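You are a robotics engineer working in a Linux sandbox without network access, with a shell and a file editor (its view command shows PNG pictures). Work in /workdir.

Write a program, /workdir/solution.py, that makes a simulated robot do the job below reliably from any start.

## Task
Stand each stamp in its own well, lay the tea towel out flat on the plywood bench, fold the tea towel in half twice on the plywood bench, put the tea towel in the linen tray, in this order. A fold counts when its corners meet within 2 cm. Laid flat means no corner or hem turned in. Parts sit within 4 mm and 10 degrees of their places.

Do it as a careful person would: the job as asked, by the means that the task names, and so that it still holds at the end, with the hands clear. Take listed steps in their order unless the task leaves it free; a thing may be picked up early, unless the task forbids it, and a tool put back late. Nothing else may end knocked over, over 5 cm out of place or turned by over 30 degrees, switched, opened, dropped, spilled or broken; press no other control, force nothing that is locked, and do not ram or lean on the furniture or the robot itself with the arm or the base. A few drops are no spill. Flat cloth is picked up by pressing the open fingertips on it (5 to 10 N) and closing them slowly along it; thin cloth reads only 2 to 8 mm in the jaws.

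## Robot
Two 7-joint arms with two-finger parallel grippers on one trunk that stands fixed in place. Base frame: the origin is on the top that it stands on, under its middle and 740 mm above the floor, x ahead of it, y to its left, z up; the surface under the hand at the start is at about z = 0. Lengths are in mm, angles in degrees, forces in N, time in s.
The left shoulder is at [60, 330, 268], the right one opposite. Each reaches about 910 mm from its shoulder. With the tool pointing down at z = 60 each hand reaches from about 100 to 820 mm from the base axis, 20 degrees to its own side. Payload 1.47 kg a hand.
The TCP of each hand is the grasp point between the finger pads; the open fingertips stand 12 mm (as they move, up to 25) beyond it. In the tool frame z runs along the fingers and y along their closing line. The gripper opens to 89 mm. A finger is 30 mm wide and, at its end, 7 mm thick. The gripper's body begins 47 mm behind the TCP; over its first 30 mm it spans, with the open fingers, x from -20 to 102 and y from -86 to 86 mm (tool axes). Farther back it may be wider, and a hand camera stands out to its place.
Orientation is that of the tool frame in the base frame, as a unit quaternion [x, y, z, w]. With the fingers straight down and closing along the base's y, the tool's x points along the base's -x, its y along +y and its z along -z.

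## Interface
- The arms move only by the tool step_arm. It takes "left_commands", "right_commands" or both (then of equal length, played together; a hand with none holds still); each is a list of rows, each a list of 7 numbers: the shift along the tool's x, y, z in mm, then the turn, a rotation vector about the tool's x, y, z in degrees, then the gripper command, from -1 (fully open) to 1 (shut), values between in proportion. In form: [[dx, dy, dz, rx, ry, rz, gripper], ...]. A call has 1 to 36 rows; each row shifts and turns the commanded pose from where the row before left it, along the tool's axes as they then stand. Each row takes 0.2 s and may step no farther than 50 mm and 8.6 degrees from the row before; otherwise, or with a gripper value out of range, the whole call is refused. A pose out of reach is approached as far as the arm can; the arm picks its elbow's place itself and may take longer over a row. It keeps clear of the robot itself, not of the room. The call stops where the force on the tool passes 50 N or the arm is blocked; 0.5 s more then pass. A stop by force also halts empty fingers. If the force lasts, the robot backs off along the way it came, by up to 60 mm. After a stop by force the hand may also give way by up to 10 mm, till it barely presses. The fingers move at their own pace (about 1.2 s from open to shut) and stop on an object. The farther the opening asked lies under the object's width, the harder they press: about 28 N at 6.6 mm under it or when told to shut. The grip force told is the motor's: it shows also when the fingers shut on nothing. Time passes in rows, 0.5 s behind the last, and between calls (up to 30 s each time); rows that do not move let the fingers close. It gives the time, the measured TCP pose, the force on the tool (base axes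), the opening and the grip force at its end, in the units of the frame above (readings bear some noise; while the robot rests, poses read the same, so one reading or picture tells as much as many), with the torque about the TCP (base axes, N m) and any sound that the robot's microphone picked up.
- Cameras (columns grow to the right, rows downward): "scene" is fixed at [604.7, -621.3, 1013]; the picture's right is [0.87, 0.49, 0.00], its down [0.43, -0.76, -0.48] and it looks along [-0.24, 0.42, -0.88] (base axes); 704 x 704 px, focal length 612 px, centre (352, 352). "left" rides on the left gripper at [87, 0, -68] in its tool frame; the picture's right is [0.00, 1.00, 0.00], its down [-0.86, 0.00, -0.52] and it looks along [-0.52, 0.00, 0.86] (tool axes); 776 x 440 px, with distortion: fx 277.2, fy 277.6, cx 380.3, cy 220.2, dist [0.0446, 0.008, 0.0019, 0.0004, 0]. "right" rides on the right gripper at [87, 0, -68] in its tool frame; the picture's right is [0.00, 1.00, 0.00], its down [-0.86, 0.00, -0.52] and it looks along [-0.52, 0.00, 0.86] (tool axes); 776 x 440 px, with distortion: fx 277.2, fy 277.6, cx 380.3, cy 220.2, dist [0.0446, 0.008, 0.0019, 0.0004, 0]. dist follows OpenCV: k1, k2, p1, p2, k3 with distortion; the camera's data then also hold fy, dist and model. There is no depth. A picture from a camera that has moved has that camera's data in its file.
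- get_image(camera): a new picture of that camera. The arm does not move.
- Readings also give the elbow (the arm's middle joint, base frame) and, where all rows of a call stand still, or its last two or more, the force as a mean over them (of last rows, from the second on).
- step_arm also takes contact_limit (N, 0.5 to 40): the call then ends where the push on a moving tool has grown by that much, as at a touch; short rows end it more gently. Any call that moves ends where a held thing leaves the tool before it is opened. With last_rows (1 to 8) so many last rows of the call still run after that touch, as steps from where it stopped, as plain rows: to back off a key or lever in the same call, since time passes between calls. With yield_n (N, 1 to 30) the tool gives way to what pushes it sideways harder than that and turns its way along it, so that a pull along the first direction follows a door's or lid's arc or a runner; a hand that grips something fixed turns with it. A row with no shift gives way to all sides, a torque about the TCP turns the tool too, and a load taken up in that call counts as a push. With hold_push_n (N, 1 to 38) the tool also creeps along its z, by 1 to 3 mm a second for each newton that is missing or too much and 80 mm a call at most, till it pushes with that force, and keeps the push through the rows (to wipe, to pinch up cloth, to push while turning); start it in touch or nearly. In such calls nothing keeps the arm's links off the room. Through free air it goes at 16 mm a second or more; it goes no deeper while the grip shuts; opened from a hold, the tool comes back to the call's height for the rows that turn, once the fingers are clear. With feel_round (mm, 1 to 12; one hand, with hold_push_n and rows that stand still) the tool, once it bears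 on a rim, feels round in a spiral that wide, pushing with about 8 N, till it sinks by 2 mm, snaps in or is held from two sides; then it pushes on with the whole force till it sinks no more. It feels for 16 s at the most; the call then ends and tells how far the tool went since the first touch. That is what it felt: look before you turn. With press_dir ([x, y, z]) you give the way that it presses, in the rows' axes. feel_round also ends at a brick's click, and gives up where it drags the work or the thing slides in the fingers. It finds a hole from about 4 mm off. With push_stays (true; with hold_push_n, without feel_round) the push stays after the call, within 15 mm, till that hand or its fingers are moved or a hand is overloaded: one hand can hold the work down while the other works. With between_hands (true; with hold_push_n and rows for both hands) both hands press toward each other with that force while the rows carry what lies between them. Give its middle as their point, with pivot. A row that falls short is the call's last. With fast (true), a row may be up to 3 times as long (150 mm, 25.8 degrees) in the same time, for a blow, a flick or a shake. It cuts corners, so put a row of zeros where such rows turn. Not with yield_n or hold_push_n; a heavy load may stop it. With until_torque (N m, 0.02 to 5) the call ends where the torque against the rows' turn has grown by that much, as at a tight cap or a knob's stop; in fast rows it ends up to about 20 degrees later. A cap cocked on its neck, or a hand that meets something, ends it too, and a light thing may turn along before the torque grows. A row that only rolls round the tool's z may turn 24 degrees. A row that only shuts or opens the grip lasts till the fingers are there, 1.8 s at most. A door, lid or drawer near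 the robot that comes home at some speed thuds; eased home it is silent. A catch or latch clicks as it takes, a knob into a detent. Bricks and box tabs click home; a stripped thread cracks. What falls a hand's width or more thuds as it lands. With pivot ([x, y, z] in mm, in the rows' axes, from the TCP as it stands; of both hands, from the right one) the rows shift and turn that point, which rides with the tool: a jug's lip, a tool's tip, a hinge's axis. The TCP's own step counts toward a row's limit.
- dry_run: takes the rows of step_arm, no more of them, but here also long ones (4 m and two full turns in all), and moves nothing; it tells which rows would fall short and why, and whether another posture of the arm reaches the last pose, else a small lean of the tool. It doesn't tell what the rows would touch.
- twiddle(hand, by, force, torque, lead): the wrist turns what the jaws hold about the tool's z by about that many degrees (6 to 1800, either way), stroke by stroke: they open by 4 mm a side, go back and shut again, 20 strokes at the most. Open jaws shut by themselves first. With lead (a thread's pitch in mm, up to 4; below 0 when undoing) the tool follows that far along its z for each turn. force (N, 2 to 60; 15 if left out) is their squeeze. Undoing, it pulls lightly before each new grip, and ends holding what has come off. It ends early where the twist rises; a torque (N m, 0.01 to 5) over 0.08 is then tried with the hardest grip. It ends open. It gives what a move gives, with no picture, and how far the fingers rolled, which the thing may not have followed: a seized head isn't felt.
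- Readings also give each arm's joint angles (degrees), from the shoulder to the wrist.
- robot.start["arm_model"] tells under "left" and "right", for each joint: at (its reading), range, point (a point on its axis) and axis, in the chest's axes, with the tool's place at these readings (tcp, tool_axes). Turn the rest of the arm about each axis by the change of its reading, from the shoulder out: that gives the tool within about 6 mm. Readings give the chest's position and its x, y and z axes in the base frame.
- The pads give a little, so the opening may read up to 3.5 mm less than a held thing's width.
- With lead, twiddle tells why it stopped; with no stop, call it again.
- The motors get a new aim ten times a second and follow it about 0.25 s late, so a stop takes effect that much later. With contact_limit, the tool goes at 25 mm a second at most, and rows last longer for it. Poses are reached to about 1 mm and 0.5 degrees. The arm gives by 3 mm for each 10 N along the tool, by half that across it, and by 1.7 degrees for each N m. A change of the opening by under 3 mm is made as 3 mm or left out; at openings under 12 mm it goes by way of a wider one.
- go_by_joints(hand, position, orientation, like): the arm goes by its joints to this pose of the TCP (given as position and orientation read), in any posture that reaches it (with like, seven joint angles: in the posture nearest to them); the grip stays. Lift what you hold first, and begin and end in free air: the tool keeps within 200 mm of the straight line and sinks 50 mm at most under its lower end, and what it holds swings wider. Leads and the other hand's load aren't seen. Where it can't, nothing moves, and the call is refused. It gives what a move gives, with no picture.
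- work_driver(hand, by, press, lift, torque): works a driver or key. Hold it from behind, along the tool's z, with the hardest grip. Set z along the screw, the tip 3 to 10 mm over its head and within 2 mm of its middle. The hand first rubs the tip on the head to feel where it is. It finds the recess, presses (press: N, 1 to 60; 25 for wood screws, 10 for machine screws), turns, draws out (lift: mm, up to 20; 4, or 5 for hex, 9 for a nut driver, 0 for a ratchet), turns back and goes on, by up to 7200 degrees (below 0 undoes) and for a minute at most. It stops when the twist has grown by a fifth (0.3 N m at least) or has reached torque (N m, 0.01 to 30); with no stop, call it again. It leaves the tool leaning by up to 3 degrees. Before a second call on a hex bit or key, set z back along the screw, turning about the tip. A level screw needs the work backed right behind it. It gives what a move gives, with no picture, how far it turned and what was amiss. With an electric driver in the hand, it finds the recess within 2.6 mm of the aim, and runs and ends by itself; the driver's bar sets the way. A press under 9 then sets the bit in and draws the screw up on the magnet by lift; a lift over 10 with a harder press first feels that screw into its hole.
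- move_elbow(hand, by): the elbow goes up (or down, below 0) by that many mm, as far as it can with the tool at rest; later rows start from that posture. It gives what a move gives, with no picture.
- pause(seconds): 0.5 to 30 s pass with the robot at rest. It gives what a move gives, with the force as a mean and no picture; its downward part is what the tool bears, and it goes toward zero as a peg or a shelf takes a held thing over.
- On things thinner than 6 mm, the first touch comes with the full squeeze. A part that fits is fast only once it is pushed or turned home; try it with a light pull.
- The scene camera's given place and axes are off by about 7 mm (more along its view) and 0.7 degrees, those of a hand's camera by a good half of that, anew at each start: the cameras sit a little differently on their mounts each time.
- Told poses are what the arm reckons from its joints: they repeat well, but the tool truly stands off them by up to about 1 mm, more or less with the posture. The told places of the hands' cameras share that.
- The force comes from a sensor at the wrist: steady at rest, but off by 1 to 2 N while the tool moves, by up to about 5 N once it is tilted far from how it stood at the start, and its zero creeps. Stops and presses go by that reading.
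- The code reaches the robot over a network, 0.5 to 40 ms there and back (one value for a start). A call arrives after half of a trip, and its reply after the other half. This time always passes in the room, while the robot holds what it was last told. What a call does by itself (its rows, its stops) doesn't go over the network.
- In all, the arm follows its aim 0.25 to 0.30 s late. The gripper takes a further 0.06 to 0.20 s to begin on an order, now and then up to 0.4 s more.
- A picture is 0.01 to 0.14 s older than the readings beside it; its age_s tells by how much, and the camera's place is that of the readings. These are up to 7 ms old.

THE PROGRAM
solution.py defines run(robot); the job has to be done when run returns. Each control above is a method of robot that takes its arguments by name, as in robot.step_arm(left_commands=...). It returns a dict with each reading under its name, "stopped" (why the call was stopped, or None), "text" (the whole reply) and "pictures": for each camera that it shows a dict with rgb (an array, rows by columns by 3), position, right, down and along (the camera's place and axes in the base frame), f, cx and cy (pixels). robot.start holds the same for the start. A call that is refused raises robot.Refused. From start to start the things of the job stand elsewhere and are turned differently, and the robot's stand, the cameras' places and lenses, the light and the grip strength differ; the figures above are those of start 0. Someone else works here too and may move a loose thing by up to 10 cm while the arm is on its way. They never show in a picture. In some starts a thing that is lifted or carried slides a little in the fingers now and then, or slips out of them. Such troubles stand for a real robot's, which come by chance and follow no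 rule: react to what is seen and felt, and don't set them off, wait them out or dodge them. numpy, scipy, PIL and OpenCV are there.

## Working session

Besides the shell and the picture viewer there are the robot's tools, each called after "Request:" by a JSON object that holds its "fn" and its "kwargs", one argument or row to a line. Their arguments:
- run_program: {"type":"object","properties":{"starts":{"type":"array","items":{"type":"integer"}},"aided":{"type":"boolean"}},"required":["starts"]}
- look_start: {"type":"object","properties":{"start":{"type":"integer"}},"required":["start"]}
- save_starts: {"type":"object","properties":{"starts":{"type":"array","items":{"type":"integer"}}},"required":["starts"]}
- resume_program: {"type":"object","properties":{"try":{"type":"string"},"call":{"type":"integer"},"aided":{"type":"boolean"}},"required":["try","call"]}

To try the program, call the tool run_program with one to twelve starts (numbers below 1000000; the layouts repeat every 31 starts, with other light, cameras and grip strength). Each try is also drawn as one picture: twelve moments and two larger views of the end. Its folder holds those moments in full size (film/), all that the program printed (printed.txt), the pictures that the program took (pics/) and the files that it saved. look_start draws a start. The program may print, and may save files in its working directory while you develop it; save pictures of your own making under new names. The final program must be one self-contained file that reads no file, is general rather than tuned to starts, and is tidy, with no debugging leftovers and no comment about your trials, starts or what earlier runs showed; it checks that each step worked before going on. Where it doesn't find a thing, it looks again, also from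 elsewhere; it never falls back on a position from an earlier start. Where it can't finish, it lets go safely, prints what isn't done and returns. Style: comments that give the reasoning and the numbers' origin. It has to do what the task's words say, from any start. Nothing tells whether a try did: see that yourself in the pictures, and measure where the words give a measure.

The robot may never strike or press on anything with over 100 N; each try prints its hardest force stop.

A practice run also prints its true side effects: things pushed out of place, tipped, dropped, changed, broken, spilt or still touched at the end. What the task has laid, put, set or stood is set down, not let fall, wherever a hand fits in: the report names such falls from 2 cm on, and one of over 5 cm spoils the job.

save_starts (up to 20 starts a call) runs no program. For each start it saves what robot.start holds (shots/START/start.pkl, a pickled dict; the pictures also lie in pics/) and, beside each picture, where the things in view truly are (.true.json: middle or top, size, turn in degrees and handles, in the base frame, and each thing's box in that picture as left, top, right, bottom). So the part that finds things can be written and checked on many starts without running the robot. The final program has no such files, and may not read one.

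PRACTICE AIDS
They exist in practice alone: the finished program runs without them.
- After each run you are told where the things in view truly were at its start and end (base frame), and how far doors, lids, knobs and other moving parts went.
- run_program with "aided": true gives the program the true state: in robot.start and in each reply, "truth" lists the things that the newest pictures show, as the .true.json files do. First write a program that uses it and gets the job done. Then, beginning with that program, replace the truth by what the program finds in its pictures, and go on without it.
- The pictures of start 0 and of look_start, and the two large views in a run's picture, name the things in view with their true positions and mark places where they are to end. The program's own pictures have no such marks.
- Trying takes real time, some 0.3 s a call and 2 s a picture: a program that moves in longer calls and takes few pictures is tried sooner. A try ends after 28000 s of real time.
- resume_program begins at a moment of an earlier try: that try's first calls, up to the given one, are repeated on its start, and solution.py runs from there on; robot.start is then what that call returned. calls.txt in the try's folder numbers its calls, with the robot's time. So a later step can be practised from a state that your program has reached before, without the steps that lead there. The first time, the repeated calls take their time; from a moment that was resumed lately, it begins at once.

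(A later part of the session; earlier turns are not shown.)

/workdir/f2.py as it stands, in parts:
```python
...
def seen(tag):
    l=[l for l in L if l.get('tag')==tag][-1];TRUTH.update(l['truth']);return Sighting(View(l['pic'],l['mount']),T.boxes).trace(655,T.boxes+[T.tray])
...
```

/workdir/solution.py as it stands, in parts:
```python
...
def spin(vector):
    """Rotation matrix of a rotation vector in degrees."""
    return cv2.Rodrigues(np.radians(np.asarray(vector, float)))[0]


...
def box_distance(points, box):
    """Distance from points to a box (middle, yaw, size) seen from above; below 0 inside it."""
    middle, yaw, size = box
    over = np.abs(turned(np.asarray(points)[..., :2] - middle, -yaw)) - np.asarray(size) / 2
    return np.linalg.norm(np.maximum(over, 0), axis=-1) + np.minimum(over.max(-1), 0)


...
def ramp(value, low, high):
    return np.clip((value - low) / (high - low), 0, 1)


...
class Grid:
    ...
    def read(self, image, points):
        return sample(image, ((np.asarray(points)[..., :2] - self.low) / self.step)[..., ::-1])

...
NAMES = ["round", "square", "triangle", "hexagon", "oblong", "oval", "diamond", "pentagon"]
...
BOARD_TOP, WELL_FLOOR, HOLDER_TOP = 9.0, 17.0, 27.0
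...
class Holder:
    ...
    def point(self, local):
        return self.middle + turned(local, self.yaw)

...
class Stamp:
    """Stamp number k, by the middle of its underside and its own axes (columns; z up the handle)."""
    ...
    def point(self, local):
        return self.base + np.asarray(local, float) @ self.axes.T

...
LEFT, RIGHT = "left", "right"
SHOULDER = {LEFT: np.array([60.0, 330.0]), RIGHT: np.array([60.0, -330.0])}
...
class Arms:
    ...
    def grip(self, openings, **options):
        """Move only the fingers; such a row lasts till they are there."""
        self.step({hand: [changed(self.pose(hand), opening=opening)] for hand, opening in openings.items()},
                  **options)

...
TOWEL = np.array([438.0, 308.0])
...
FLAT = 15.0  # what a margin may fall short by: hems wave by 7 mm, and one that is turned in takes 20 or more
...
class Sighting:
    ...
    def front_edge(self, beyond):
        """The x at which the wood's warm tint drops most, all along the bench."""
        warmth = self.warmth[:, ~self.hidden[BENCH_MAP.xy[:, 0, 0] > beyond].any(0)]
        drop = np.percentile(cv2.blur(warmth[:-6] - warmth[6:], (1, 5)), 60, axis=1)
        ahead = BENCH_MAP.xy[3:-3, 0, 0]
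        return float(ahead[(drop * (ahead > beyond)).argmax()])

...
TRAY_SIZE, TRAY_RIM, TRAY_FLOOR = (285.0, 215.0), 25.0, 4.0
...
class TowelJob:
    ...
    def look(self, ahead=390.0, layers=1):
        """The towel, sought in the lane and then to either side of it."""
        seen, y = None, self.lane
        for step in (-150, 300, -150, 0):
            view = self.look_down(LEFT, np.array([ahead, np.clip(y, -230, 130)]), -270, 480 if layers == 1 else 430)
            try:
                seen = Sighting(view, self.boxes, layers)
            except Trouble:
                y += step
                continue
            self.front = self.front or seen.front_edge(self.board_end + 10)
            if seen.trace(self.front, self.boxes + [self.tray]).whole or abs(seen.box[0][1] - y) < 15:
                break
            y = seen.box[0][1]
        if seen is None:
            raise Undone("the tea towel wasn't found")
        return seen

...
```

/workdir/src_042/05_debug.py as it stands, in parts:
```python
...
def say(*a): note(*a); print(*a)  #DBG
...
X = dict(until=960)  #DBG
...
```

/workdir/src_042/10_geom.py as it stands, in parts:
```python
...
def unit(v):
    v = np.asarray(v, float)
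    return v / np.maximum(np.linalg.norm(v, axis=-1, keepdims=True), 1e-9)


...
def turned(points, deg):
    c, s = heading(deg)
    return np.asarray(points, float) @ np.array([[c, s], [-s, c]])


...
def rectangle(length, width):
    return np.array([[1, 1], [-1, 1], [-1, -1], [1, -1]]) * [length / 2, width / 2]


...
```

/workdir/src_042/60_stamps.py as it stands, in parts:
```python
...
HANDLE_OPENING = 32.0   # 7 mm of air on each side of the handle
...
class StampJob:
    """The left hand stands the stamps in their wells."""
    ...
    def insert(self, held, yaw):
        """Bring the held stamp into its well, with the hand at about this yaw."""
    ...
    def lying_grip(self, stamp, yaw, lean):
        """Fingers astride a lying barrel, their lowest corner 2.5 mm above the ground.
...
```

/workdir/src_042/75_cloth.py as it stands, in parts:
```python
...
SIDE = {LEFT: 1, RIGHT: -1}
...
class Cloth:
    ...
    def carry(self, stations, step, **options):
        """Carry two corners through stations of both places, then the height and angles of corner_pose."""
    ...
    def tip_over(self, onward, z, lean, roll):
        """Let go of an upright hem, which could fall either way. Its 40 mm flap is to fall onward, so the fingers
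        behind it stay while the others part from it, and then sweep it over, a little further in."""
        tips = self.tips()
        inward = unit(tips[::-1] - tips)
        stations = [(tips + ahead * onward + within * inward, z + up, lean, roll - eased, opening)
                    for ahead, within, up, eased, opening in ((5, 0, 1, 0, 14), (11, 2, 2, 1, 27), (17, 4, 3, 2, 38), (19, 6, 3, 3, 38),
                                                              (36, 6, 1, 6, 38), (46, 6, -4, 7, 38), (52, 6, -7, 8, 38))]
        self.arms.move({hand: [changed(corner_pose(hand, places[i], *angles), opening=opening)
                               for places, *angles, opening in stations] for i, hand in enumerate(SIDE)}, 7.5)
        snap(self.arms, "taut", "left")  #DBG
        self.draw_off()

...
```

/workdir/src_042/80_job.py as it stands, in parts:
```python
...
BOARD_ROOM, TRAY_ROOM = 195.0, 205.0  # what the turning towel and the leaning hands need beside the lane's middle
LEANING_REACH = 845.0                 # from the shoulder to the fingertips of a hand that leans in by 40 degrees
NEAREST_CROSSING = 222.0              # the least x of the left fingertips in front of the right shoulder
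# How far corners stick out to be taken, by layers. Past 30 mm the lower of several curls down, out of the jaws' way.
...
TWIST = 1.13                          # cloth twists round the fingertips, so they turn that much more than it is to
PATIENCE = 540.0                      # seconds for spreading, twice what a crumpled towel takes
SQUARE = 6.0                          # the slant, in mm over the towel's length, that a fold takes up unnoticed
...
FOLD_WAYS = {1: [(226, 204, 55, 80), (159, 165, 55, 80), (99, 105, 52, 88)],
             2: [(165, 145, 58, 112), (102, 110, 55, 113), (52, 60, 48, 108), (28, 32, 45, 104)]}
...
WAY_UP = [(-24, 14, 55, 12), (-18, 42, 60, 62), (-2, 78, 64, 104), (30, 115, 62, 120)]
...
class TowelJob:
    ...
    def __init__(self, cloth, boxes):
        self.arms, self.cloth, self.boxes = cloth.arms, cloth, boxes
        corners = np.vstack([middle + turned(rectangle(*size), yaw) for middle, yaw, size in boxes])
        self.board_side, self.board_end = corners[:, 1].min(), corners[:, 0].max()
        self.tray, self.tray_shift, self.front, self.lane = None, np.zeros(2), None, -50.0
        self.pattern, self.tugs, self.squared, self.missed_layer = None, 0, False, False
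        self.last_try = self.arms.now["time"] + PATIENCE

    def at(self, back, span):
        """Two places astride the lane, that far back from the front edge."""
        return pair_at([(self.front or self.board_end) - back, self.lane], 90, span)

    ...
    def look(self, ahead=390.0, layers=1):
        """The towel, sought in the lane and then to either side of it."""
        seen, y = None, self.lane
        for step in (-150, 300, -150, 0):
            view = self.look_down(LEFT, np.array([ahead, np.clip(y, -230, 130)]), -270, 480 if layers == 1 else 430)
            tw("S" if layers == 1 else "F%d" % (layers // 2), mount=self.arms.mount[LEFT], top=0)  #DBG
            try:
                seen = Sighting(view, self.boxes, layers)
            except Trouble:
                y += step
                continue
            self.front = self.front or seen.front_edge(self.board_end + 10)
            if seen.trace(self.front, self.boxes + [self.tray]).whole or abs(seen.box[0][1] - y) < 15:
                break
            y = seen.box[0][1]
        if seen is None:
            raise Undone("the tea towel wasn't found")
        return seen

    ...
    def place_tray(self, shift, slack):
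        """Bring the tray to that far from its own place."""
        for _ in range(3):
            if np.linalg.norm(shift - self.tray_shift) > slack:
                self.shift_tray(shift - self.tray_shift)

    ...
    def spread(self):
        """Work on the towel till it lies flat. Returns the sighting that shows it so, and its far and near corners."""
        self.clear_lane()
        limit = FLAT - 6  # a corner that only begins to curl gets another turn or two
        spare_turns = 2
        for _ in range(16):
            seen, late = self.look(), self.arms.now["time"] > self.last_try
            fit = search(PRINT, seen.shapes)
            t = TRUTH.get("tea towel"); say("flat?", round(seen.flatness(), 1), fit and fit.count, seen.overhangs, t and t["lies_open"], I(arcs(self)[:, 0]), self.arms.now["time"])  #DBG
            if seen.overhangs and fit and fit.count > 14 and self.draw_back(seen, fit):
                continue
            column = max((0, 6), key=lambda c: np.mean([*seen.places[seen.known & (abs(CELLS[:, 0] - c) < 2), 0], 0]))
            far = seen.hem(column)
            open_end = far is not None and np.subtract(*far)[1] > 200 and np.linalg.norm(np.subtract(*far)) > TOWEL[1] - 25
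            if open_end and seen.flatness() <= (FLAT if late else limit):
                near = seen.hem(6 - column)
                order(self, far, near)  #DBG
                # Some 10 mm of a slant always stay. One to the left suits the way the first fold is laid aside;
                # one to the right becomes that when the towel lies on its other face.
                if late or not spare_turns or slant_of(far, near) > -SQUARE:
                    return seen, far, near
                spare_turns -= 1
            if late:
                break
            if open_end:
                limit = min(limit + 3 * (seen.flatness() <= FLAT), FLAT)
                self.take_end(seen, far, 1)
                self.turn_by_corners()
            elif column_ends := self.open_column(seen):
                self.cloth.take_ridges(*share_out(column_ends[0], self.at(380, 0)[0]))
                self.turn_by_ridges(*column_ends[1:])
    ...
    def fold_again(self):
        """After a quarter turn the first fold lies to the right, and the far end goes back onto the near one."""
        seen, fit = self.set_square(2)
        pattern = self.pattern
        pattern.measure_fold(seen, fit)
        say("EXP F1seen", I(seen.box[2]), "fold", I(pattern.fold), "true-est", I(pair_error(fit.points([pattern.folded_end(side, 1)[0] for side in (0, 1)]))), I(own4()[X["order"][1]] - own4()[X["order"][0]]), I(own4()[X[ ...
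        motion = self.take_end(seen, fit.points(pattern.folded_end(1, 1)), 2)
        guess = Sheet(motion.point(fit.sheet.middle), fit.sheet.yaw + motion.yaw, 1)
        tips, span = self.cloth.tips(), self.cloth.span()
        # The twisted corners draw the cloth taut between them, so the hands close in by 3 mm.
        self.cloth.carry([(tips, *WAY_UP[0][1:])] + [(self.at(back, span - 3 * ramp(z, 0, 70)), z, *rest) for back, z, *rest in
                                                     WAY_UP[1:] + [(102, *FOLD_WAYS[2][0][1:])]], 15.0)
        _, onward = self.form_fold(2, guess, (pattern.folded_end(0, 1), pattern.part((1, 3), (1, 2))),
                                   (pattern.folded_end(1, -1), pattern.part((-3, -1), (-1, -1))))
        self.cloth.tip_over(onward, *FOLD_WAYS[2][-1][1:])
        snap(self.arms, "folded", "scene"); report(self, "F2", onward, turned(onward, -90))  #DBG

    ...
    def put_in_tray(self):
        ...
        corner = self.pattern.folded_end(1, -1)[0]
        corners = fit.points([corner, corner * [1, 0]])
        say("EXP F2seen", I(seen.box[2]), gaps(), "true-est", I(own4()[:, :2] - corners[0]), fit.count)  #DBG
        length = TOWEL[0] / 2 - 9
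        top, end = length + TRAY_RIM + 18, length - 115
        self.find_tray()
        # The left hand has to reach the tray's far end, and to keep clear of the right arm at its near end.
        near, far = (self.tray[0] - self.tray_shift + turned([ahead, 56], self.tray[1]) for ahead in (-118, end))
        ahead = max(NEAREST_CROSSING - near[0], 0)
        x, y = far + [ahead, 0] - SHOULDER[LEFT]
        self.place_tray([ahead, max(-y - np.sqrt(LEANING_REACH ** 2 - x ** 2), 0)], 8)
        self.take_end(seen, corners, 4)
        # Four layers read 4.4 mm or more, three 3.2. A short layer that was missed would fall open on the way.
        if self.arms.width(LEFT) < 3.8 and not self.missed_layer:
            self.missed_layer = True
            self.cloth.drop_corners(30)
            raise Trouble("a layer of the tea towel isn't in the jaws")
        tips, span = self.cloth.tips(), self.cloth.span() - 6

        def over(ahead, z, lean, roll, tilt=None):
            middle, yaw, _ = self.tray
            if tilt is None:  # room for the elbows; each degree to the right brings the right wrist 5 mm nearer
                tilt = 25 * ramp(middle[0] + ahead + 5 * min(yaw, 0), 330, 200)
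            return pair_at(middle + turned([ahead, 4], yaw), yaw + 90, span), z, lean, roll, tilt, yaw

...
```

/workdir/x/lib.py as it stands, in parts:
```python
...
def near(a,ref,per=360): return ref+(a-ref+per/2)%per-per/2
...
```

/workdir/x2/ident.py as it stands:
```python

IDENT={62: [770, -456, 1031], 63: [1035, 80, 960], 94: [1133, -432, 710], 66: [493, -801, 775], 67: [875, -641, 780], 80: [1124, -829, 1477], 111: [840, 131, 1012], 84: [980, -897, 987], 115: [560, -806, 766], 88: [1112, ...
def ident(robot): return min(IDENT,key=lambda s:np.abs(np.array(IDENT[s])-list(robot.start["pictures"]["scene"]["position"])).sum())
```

```bash
cd /workdir; sed -n '/^class StampJob/,$p' src/60_stamps.py | grep -v '#DBG$' | cut -c1-170
```

```text
class StampJob:
    """The left hand stands the stamps in their wells."""

    def __init__(self, arms):
        self.arms, self.holder, self.board, self.stamps = arms, None, None, {}
        self.seated = set()

    # ---- looking

    def look_down(self, point, height, yaw, pitch=20.0, opening=WIDE):
        """A picture with the camera about over a point."""
        aim = pose([0, 0, height], yaw, opening, pitch)
        aim[:2] = point - (tool_axes(aim) @ CAMERA)[:2]
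        self.arms.travel(LEFT, aim, CARRY)
        return self.arms.look(LEFT)

    def find_holder(self):
        """Find the holder from high up, and calibrate the camera on it."""
        for place in ([480, 280], [560, 100], [620, 330], [480, -100]):
            view = self.look_down(place, 300, -180, 14)
            rough = spot_holder(view, np.subtract(place, [100, 0]), 220, range(-180, 180, 6))
            if rough.score < 0.4:
                continue
            # The hand shifts as well as turns, or a turn of the camera about the tool wouldn't show.
            views = []
            for yaw, shift in ((-180, [35, 0]), (-270, [45, -10]), (-90, [45, 25]), (-180, [110, 0])):
                self.arms.travel(LEFT, pose([*rough.middle + shift, 150 + shift[0] / 2], yaw, WIDE), CARRY)
                views.append(self.arms.look(LEFT))
            result = calibrate(views, rough)
            if result:
                self.arms.mount[LEFT], self.holder = result
                self.board = self.holder.point([BOARD_AHEAD, 0]), self.holder.yaw, BOARD_SIZE
                return
        raise Trouble("the stamp holder wasn't found")

    def on_board(self, ahead, left):
        return self.board[0] + turned([ahead, left], self.board[1])

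    def grounds(self, point):
        """The heights on which a stamp with its handle over this point can rest."""
        board, holder = (box_distance(point, box) for box in (self.board, self.holder.box))
        return ([0.0] * int(board > -45) + [BOARD_TOP] * int(board < 45 and holder > -45)
                + [WELL_FLOOR, HOLDER_TOP] * int(holder < 20))

    def measure(self, views, k, near):
        stamp = measure_stamp(views, k, near, self.grounds(near))
        return stamp if stamp and stamp.fit > 0.85 else None

    def survey(self, wanted):
        """Find these stamps, with two pictures side by side; then from other places, if any is missing."""
        missing = set(wanted)
        for k in wanted:
            self.stamps.pop(k, None)
        for ahead, left, height in ((90, 0, 230), (30, -30, 300), (100, -200, 230), (0, 40, 200)):
            views = [self.look_down(self.on_board(ahead, left + side), height, -180) for side in (65, -65)]
            for k in sorted(missing):
                found = (self.measure(views, k, near) for near in handle_candidates(views, k, self.board))
                stamp = next((stamp for stamp in found if stamp), None)
                if stamp:
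                    self.stamps[k] = stamp
                    missing.remove(k)
            if not missing:
                break

    def in_well(self, k, turn=0.0):
        return Stamp(k, [*self.holder.well(k), WELL_FLOOR], spin([0, 0, self.holder.yaw + turn]))

    def look_at_holder(self, span):
        """Two pictures of the holder, side by side, and its place anew: it may have been pushed."""
        views = [self.look_down(self.holder.point([75, side]), 190, -180, 14, self.arms.pose(LEFT)[6])
                 for side in (-45, 45)]
        yaws = self.holder.yaw + np.arange(-span / 3, span / 3 + 1, 4)
        found = spot_holder(views[0], self.holder.middle, span, yaws)
        if found.score < 0.3:
            raise Trouble("the stamp holder isn't where it was")
        self.holder = refine_holder(refine_holder(found, views[0]), views[1])
        return views

    def check_wells(self):
        """The stamps whose handles show upright over their wells, and at the height of a seated one."""
        views, seated = self.look_at_holder(120), set()
        heights = np.array([0.0, 2.0, 6.0, 8.0, 10.0])
        for k in range(8):
            fits = [self.in_well(k).moved(np.array([0, 0, up, 0, 0, 0])).evidence(views, True, level_shifts(2, 1)).max()
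                    for up in heights]
            if max(fits) > 0.3 and heights[np.argmax(fits)] < 4:
                seated.add(k)
        return seated

    def close_look(self, k, yaw):
        """Measure a stamp from near by; the second picture is taken right over it, at this yaw."""
        near, views = self.stamps[k].handle, []
        side = yaw - 70 * np.sign(yaw - easy_yaw(LEFT, near))
        for way in (side, yaw):
            self.arms.travel(LEFT, pose(near + [0, 0, 72], way, HANDLE_OPENING + 16), near[2] + 72)
            views.append(self.arms.look(LEFT))
        stamp = self.measure(views, k, near)
        if stamp is None:
            raise Trouble("the %s stamp is no longer where it was" % NAMES[k])
        self.stamps[k] = stamp
        return stamp

    # ---- choosing how to take hold

    def finger_room(self, k, point, yaw):
        """The air between the open fingers at a point and the other stamps' handles."""
        box = point[:2], yaw, (30, HANDLE_OPENING + 26)
        return min([box_distance(other.handle, box) - BARREL_RADIUS
                    for other in self.stamps.values() if other.k != k], default=99.0)

    def yaw_cost(self, point, yaw):
        """Low for a wrist near the middle of its range, with the camera not out beyond the board's
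        left side, where the wall is."""
        camera = point[:2] - 110 * heading(yaw)
        outward = turned(camera - self.board[0], -self.board[1])[1] - 220
        wrist = abs(yaw - easy_yaw(LEFT, point))
        return wrist / 30 + max(wrist - 140, 0) + max(outward, 0) / 5

    def lean_at(self, well):
        """The elbow has no room left with the wrist nearer than 260 mm to the shoulder, and would swing
        out toward the wall. Each degree of lean takes the wrist 4.3 mm farther away."""
        return float(np.clip((260 - np.linalg.norm(well - SHOULDER[LEFT])) / 4.3, 0, 16))

    def choose_yaws(self, stamp):
        """The hand's yaw at the stamp and at its well."""
        k, well, options = stamp.k, self.holder.well(stamp.k), []
        least = nearest(self.holder.yaw - bearing(stamp.axes[:, 0]), 0, SYMMETRY[k])
        for yaw in range(-360, 1, 10):
            room = self.finger_room(k, stamp.handle, yaw)
            for turn in least + SYMMETRY[k] * np.arange(-2, 3):
                askew = abs(yaw + turn - easy_yaw(LEFT, well)) * self.lean_at(well) / 100
                options.append((self.yaw_cost(stamp.handle, yaw) + self.yaw_cost(well, yaw + turn)
                                + askew + abs(turn) / 60 + max(12 - room, 0), yaw, yaw + turn))
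        return min(options)[1:]

    # ---- handling

    def in_tool(self, stamp):
        here = self.arms.pose(LEFT)
        axes = tool_axes(here)
        return Stamp(stamp.k, (stamp.base - here[:3]) @ axes, axes.T @ stamp.axes)

    def in_base(self, held):
        here = self.arms.pose(LEFT)
        axes = tool_axes(here)
        return Stamp(held.k, here[:3] + axes @ held.base, axes @ held.axes)

    def grasp(self, stamp, grip):
        """Take the stamp by its barrel. Returns it as it lies in the tool's axes."""
        self.arms.go({LEFT: [changed(grip, back=45), changed(grip, back=30)]})
        if self.arms.move({LEFT: [grip]}, 5.0, contact_limit=5):
            raise Trouble("the fingers met something on the way to the %s stamp" % NAMES[stamp.k])
        self.arms.grip({LEFT: 0.0})
        self.check_hold()
        held = self.in_tool(stamp)
        return held.moved(np.array([0, -held.handle[1], 0, 0, 0, 0]))  # the jaws centre the barrel

    def check_hold(self):
        if not 13 < self.arms.width(LEFT) < 21:  # the barrel is 18 mm, and the pads give
            raise Trouble("no handle in the jaws")

    def carrying(self, held, target, about_yaw):
        """The hand's pose that puts a held stamp where `target` is."""
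        axes = target.axes @ held.axes.T
        return pose_of(target.base - axes @ held.base, axes, about_yaw, 0.0)

    def set_down(self, aim, beyond=4.0):
        """Lower the held stamp till it touches, at most a little beyond a pose. Returns how far above it."""
        self.arms.move({LEFT: [changed(aim, up=-beyond)]}, 3.0, contact_limit=3)
        return self.arms.pose(LEFT)[2] - aim[2]

    def release(self):
        self.arms.grip({LEFT: HANDLE_OPENING})
        here = self.arms.pose(LEFT)
        self.arms.move({LEFT: [changed(here, up=40) if here[4] < 25 else changed(here, back=45)]}, 25.0)

    def sight(self, held):
        """Over the well, one picture shows the held stamp and the rims, so errors of the camera cancel.
        Returns the stamp as it now lies in the tool, where it may have slid."""
        view, stamp = self.arms.look(LEFT), self.in_base(held)
        stamp = fit_held(stamp, view, tool_axes(self.arms.pose(LEFT)))
        for other in [stamp] + [self.in_well(k) for k in self.seated]:
            other.cover(view)
        holder = refine_holder(self.holder, view, (4, 3, 2, 1.5, 1.5))
        if holder.score < 0.2:
            return None
        self.holder = holder
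        return self.in_tool(stamp)

    def rub_in(self, aim, radius):
        """Lead the foot round a small circle on the rim, pressing lightly, so that it drops in."""
        here = self.arms.pose(LEFT)
        circle = [here + [*radius * heading(deg), 0, 1.5 * np.sin(np.radians(3 * deg)), 0, 0, 0]
                  for deg in range(0, 390, 30)]
        down = np.round([0, 0, -1] @ tool_axes(here), 3).tolist()
        self.arms.step({LEFT: [here] * 2 + circle + [here]}, hold_push_n=4, press_dir=down)
        return self.arms.pose(LEFT)[2] - aim[2]

    def insert(self, held, yaw):
        """Bring the held stamp into its well, with the hand at about this yaw."""
        k, tries = held.k, 0

        def well_pose():
            turn = bearing((tool_axes(pose([0, 0, 0], yaw, 0, *self.lean)) @ held.axes)[:, 0]) - self.holder.yaw
            return self.carrying(held, self.in_well(k, nearest(0, turn, SYMMETRY[k])), yaw)

        above = HOLDER_TOP - WELL_FLOOR + 10  # room for a stamp that slid down in the fingers
        self.arms.travel(LEFT, changed(well_pose(), up=above), CARRY)
        for _ in range(7):
            self.check_hold()
            before, seen = well_pose(), self.sight(held)
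            if seen is None:
                self.look_at_holder(120)
                self.arms.travel(LEFT, changed(well_pose(), up=above), CARRY)
                continue
            held = seen
            aim = well_pose()
            self.arms.go({LEFT: [changed(aim, up=HOLDER_TOP - WELL_FLOOR + 3)]}, 10.0)
            if np.abs(aim - before)[:6].max() > 2.5:
                continue  # a big correction is worth another look
            short = self.set_down(aim)
            for radius in (1.0, 1.8) if tries < 2 else (1.4, 2.6, 3.4):
                if short > 4.5:
                    short = self.rub_in(aim, radius)
                    if short < 8.5:
                        short = self.set_down(aim)
            if short <= 4.5:  # on the rim, the rubber would hang 8 mm short at the least
                return
            tries += 1
            self.arms.go({LEFT: [changed(aim, up=HOLDER_TOP - WELL_FLOOR + 5)]}, 10.0)
        self.put_aside(held)
        raise Trouble("the %s stamp didn't go into its well" % NAMES[k])

    def put_aside(self, held):
        """Stand the held stamp on the free board, to take hold of it anew."""
        stamp = self.in_base(held)
        target = Stamp(held.k, [*self.free_spot(held.k), BOARD_TOP], spin([0, 0, bearing(stamp.axes[:, 0])]))
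        aim = self.carrying(held, target, self.arms.pose(LEFT)[3])
        self.arms.travel(LEFT, changed(aim, up=15), CARRY)
        self.set_down(aim, 8.0)

    def seat(self, k):
        """Take a standing or leaning stamp from above and put it into its well."""
        yaw, _ = self.choose_yaws(self.stamps[k])
        stamp = self.close_look(k, yaw)
        if stamp.tilt > 45:
            return
        yaw, well_yaw = self.choose_yaws(stamp)
        up = spin([0, 0, -yaw]) @ stamp.axis
        self.lean = -self.lean_at(self.holder.well(k)), 0.0
        grip = pose([0, 0, 0], yaw, HANDLE_OPENING, np.degrees(np.arctan2(up[0], up[2])), -np.degrees(np.arcsin(up[1])))
        axes = tool_axes(grip) @ spin([0, self.lean[0], 0])
        grip = pose_of(stamp.point([0, 0, GRIP_HEIGHT]) - TIP * axes[:, 2], axes, yaw, HANDLE_OPENING)
        self.insert(self.grasp(stamp, grip), well_yaw)
        self.release()
        self.seated.add(k)
        del self.stamps[k]

    def free_spot(self, k):
        """The place on the board, ahead of the holder, that is farthest from the other stamps."""
        spots = [self.on_board(ahead, left) for ahead in (100, 120, 80) for left in (0, -40, 40)]
        others = [other.handle[:2] for other in self.stamps.values() if other.k != k]
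        return max(spots, key=lambda spot: min([100, *[np.linalg.norm(spot - other) for other in others]]))

    def lying_grip(self, stamp, yaw, lean):
        """Fingers astride a lying barrel, their lowest corner 2.5 mm above the ground.
        Leaning, that corner goes near the barrel's end, so the other one clears the foot."""
        grip = pose([0, 0, 0], yaw, HANDLE_OPENING - 2, -lean)
        axes = tool_axes(grip)
        lowest = axes @ [15.0 if lean else 0.0, 0, TIP]
        grip[:3] = [*stamp.point([0, 0, 45 if lean else 40])[:2], stamp.ground + 2.5] - lowest
        return grip

    def lay_ready(self, k):
        """Lay a lying stamp on the free board with its handle to the left, where the hand has room to lean."""
        stamp = self.stamps[k]
        way = bearing(stamp.axis)
        spot, ready = self.free_spot(k), self.board[1] + 90
        _, yaw, end_yaw = min((self.yaw_cost(stamp.handle, way + 180 * i) + self.yaw_cost(spot, ready + 180 * j),
                               way + 180 * i, ready + 180 * j)
                              for i in range(-3, 2) for j in range(-3, 2) if (i + j) % 2 == 0)
        stamp = self.close_look(k, yaw)
        if stamp.tilt < 45:
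            return
        yaw = nearest(bearing(stamp.axis), yaw, 180)
        held = self.grasp(stamp, self.lying_grip(stamp, yaw, 0))
        shift = [*spot - stamp.handle[:2], BOARD_TOP - stamp.ground]
        target = stamp.moved(np.r_[shift, 0, 0, end_yaw - yaw])
        aim = self.carrying(held, target, end_yaw)
        self.arms.travel(LEFT, changed(aim, up=8), CARRY - 20)
        self.check_hold()
        self.release()
        self.stamps[k] = target

    def stand_up(self, k):
        """Take the lying stamp with the hand leaning 35 degrees toward the handle's end, which keeps the
        camera 15 mm off the board, and swing it over to the other side till the stamp stands."""
        yaw = nearest(bearing(self.stamps[k].axis) + 180, -90)
        stamp = self.close_look(k, yaw)
        if stamp.tilt < 45:
            return
        yaw = nearest(bearing(stamp.axis) + 180, yaw)
        held = self.grasp(stamp, self.lying_grip(stamp, yaw, 35))
        axes = spin(unit(np.cross(stamp.axis, [0, 0, 1])) * stamp.tilt) @ stamp.axes
        target = Stamp(k, [*self.free_spot(k), BOARD_TOP], axes)
        aim = self.carrying(held, target, yaw)
        self.arms.travel(LEFT, changed(aim, up=8), 100)
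        self.check_hold()
        self.release()
        self.arms.travel(LEFT, pose(target.handle + [0, 0, 80], yaw, HANDLE_OPENING), CARRY)
        self.stamps[k] = target

    def is_ready(self, stamp):
        return (np.linalg.norm(stamp.handle[:2] - self.free_spot(stamp.k)) < 30
                and abs(nearest(bearing(stamp.axis) - self.board[1] - 90, 0)) < 25)

    def run(self):
        """Seat all stamps, and check them. Returns the names of those that aren't in their wells."""
        self.find_holder()
        self.survey(range(8))
        checks = 0
        for _ in range(45):
            if not self.stamps:
                self.seated = self.check_wells()
                checks += 1
                if len(self.seated) == 8 or checks > 3:
                    break
                self.survey(set(range(8)) - self.seated)
                continue
            # Standing stamps first: that frees the board for standing the lying ones up.
            stamp = min(self.stamps.values(), key=lambda s: (s.tilt > 45, s.tilt > 45 and not self.is_ready(s), s.k))
            try:
                if stamp.tilt < 45:
                    self.seat(stamp.k)
                elif self.is_ready(stamp):
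                    self.stand_up(stamp.k)
                else:
                    self.lay_ready(stamp.k)
            except Trouble as trouble:
                self.release()
                self.survey(set(range(8)) - self.seated)
        return [NAMES[k] for k in range(8) if k not in self.seated]
```

```bash
cd /workdir; python3 - <<'E'
def edit(p,*pairs):
    s=open(p).read()
    for a,b in pairs:
        assert s.count(a)==1,a
        s=s.replace(a,b)
    open(p,'w').write(s)
edit('src/80_job.py',
('PATIENCE = 540.0                      # seconds for spreading, twice what a crumpled towel takes',
 'PATIENCE = 810.0                      # seconds for spreading, three times what a crumpled towel takes'),
('NEAREST_CROSSING = 222.0              # the least x of the left fingertips in front of the right shoulder',
 'NEAREST_CROSSING = 222.0, -425.0      # the least x and y of the left fingertips in front of the right shoulder'),
('''        self.tray, self.tray_shift, self.front, self.lane = None, np.zeros(2), None, -50.0
''','''        self.tray, self.tray_shift, self.lane = None, np.zeros(2), -50.0
        self.front, self.edges = None, []
'''),
('''            self.front = self.front or seen.front_edge(self.board_end + 10)
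''','''            if layers == 1:  # a hem or a shadow can be taken for the edge, always too near; the upper median isn't misled
                self.edges.append(seen.front_edge(self.board_end + 10))
                self.front = sorted(self.edges)[len(self.edges) // 2]
'''),
('''        for _ in range(16):
            seen, late''','''        for _ in range(24):
            seen, late'''),
('''                spare_turns -= 1
''','''                limit, spare_turns = FLAT, spare_turns - 1
'''),
('''        # The twisted corners draw the cloth taut between them, so the hands close in by 3 mm.
        self.cloth.carry([(tips, *WAY_UP[0][1:])] + [(self.at(back, span - 3 * ramp(z, 0, 70)), z, *rest) for back, z, *rest in
                                                     WAY_UP[1:] + [(102, *FOLD_WAYS[2][0][1:])]], 15.0)
''','''        # The twisted corners draw the cloth taut between them, so the hands close in by 13 mm.
        way = [(self.at(back, span - 13 * ramp(z, 0, 70)), z, *rest)
               for back, z, *rest in WAY_UP[1:] + [(102, *FOLD_WAYS[2][0][1:])]]
        self.cloth.carry([(tips, *WAY_UP[0][1:])] + way, 15.0)
'''),
('''        ahead = max(NEAREST_CROSSING - near[0], 0)
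        x, y = far + [ahead, 0] - SHOULDER[LEFT]
        self.place_tray([ahead, max(-y - np.sqrt(LEANING_REACH ** 2 - x ** 2), 0)], 8)
''','''        ahead, aside = np.maximum(NEAREST_CROSSING - near, 0)
        side = (self.tray[0] - self.tray_shift + turned(rectangle(*TRAY_SIZE), self.tray[1]))[:, 1].max()
        aside = min(aside, max(self.lane - TRAY_ROOM + TOWEL[1] / 4 - side, 0))  # the packet is half as wide as the towel
        x, y = far + [ahead, 0] - SHOULDER[LEFT]
        self.place_tray([ahead, max(-y - np.sqrt(LEANING_REACH ** 2 - x ** 2), aside)], 8)
'''))
edit('src/75_cloth.py',
('''        behind it stay while the others part from it, and then sweep it over, a little further in."""
''','''        behind it stay while the others part from it, and then sweep it over. The hands first close in till the hem
        is slack: they never open quite together, and a taut hem springs toward the later one."""
'''),
('''                    for ahead, within, up, eased, opening in ((5, 0, 1, 0, 14), (11, 2, 2, 1, 27), (17, 4, 3, 2, 38), (19, 6, 3, 3, 38),
                                                              (36, 6, 1, 6, 38), (46, 6, -4, 7, 38), (52, 6, -7, 8, 38))]
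''','''                    for ahead, up, eased, opening in ((0, 0, 0, 0), (5, 1, 0, 14), (11, 2, 1, 27), (17, 3, 2, 38),
                                                      (19, 3, 3, 38), (36, 1, 6, 38), (46, -4, 7, 38), (52, -7, 8, 38))]
        self.carry([stations[0][:-1]], 3.0)
'''),
('''        tips = self.tips()
        inward = unit(tips[::-1] - tips)
        stations = [(tips + ahead * onward + within * inward, z + up,''','''        tips = self.tips()
        tips = tips + 5 * unit(tips[::-1] - tips)
        stations = [(tips + ahead * onward, z + up,'''),
('for places, *angles, opening in stations] for i, hand in enumerate(SIDE)}, 7.5)','for places, *angles, opening in stations[1:]] for i, hand in enumerate(SIDE)}, 7.5)'))
edit('src/60_stamps.py',('except Trouble as trouble:\n                note','except Trouble as trouble:\n                note')) if 0 else None
E
./bx.sh "{}" ; timeout 60 python3 f5.py 24,18 | cut -c1-200; cp final_042.py solution.py; grep -n -A4 "except Trouble as trouble" src/60_stamps.py; cat bx.sh; grep -n -A3 "^def unit" src/10_geom.py; python3 - <<'E'
import glob
fs=sorted(glob.glob('/workdir/runs/042_start318/pics/*.png'));print(len(fs),[f.split('/')[-1][:3] for f in fs[30:70]])
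E
python3 - <<'E'
import glob,cv2,numpy as np
fs=sorted(glob.glob('/workdir/runs/042_start318/pics/*.png'))[36:60];im=[]
for f in fs:
    a=cv2.resize(cv2.imread(f),(480,272),interpolation=cv2.INTER_AREA); cv2.putText(a,f.split('/')[-1][:-4],(4,18),0,0.6,(0,0,255),2); im.append(a)
cv2.imwrite('/workdir/v/a.jpg',np.vstack([np.hstack(im[i:i+4]) for i in range(0,len(im),4)]),[1,88])
E
```

```text
start 24
    None lane -65 shift [0,0] rows 2731.0 elbow x min -41 y max 431 wall 610.0
start 18
   low elbow start right [-84,399,520] [315,-422,390,-90,16,0,89]
   low elbow low left [-100,293,517] [291,140,204,-258,38,11,39]
   BAD slide1 {'right': ([241, -157, 91, -179, -6, 0], [0, 0], [-4, -41, 45, 161, 36, 62, 10], [-102, -279, 512])}
   low elbow slide1 right [-80,279,526] [241,-157,53,-180,0,0,50]
   BAD low {'left': ([289, 124, 185, -258, 38, 11], [0, 0], [-9, -43, 19, 161, 56, 73, -101], [-100, 285, 514])}
   low elbow low left [-100,285,515] [291,140,204,-258,38,11,39]
   BAD slide1 {'right': ([241, -157, 91, -179, -6, 0], [0, 0], [-4, -41, 45, 161, 36, 62, 10], [-101, -280, 512])}
   low elbow slide1 right [-79,279,526] [241,-157,53,-180,0,0,50]
   low elbow held left [-89,310,525] [222,111,184,-233,38,43,0]
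   low elbow slide4 right [-85,452,498] [315,-422,390,-90,16,0,89]
   low elbow slide4 right [-73,351,533] [315,-422,390,-90,16,0,89]
   low elbow tray right [-70,411,523] [349,-422,310,-90,16,0,89]
   low elbow tray right [-73,352,533] [315,-422,390,-90,16,0,89]
    None lane -39 shift [0,0] rows 2736.0 elbow x min -100 y max 451 wall 710.0
383:            except Trouble as trouble:
384-                say("TROUBLE", NAMES[stamp.k], trouble, self.arms.pose(LEFT))  #DBG
385-                self.arms.look(LEFT)  #DBG
386-                self.release()
387-                self.survey(set(range(8)) - self.seated)
#!/bin/sh
# bx.sh 'VAR dict'
cd /workdir; (cat src/*.py x2/ident.py; echo "VAR=$1") > solution.py; python3 -m py_compile solution.py
5:def unit(v):
6-    v = np.asarray(v, float)
7-    return v / np.maximum(np.linalg.norm(v, axis=-1, keepdims=True), 1e-9)
8-
222 ['121', '128', '135', '138', '144', '151', '154', '168', '171', '182', '185', '190', '197', '200', '211', '214', '217', '220', '226', '229', '232', '235', '242', '245', '248', '251', '255', '258', '260', '264', '270', '273', '275', '279', '285', '288', '290', '294', '301', '304']
```

View /workdir/v/a.jpg

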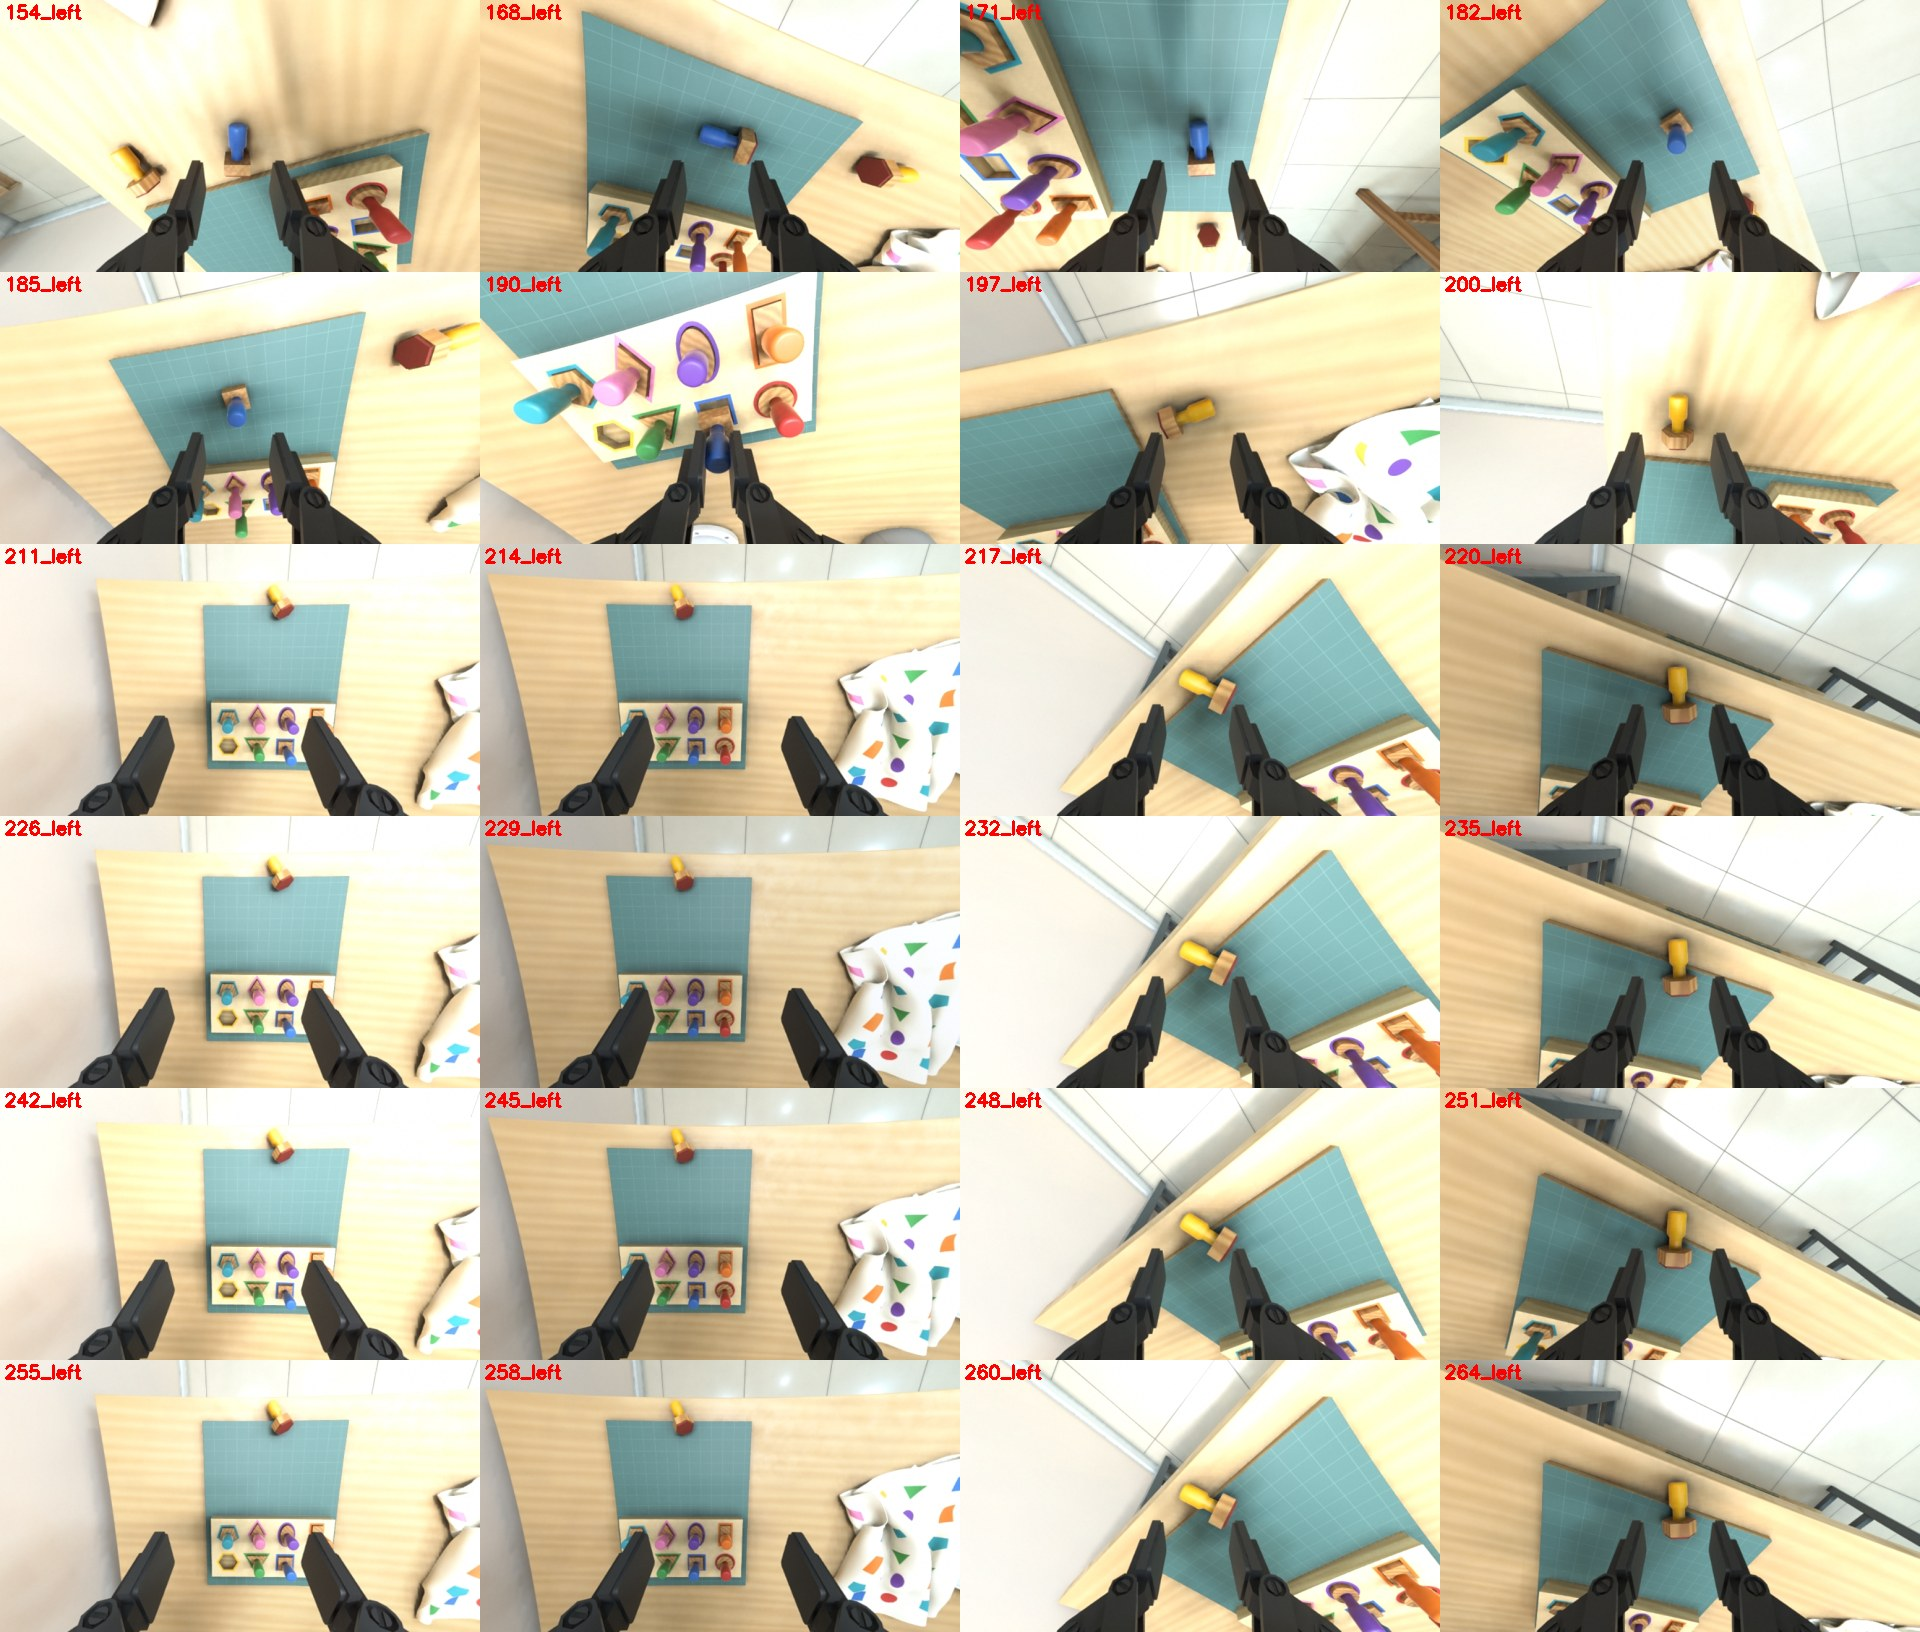

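```bash
cd /workdir; python3 - <<'E'
p='src/60_stamps.py';s=open(p).read()
a='''        grip[:3] = [*stamp.point([0, 0, 45 if lean else 40])[:2], stamp.ground + 2.5] - lowest
'''
b='''        place = stamp.point([0, 0, 45 if lean else 40])[:2]
        # At the board's edge a finger may come down on the board, though the stamp rests on the bench.
        over_board = box_distance(place + turned(rectangle(30, HANDLE_OPENING + 12), yaw), self.board).min() < 1
        grip[:3] = [*place, max(stamp.ground, (BOARD_TOP - 1) * over_board) + 2.5] - lowest
'''
assert s.count(a)==1;s=s.replace(a,b)
s=s.replace('''            except Trouble as trouble:
                say("TROUBLE", NAMES[stamp.k], trouble,''','''            except Trouble:
                say("TROUBLE", NAMES[stamp.k],''')
open(p,'w').write(s)
E
./build.sh final; cp solution.py final_043.py; rm -rf src_043; cp -r src src_043
python3 - <<'E'
import sys; sys.path.insert(0,'/workdir')
import numpy as np, final_043 as S, final_042 as O
for M in (O,S):
    j=M.StampJob(None); j.board=(np.array([456.,255]),0.0,M.BOARD_SIZE)
    for base,ax,g in (([598,245,22],20,0.0),([576,90,13],-90,0.0),([556,230,22],90,9.0)):
        st=M.Stamp(3,base,M.spin([0,0,ax])@M.spin([0,92,0])); st.ground=g
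        print(np.round(j.lying_grip(st,ax-180,0),1), end=' ')
    print()
E
./bx.sh "{}"; python3 - <<'E'
s=open('/workdir/solution.py').read()
s+='''
X.update(nostamps=1, until=540)
practice = run
def run(robot):
    if "truth" in robot.start:
        return practice(robot)
    whole = {}
    exec(%r, whole)
    return whole["run"](robot)
''' % open('/workdir/final_043.py').read()
open('/workdir/solution.py','w').write(s)
E
python3 -m py_compile solution.py; grep -n '"truth"' src/05_debug.py | cut -c1-160 | head -3; grep -n -A4 "^def ident" x2/ident.py | cut -c1-200
```

```text
2382 solution.py
[ 635.6  258.7   27.  -160.     0.     0.    30. ] [ 576.   50.   27. -270.    0.    0.   30.] [556. 270.  36. -90.   0.   0.  30.] 
[ 635.6  258.7   35.  -160.     0.     0.    30. ] [ 576.   50.   27. -270.    0.    0.   30.] [556. 270.  36. -90.   0.   0.  30.] 
21:                T = {t["name"]: t for t in out.get("truth") or []}  #DBG
25:                LOG.append(dict(cam=k["camera"], pic=pic, truth=T, call=self.calls, now={a: b for a, b in self.last.items() if a not in ("pictures", "truth",
3:def ident(robot): return min(IDENT,key=lambda s:np.abs(np.array(IDENT[s])-list(robot.start["pictures"]["scene"]["position"])).sum())
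```

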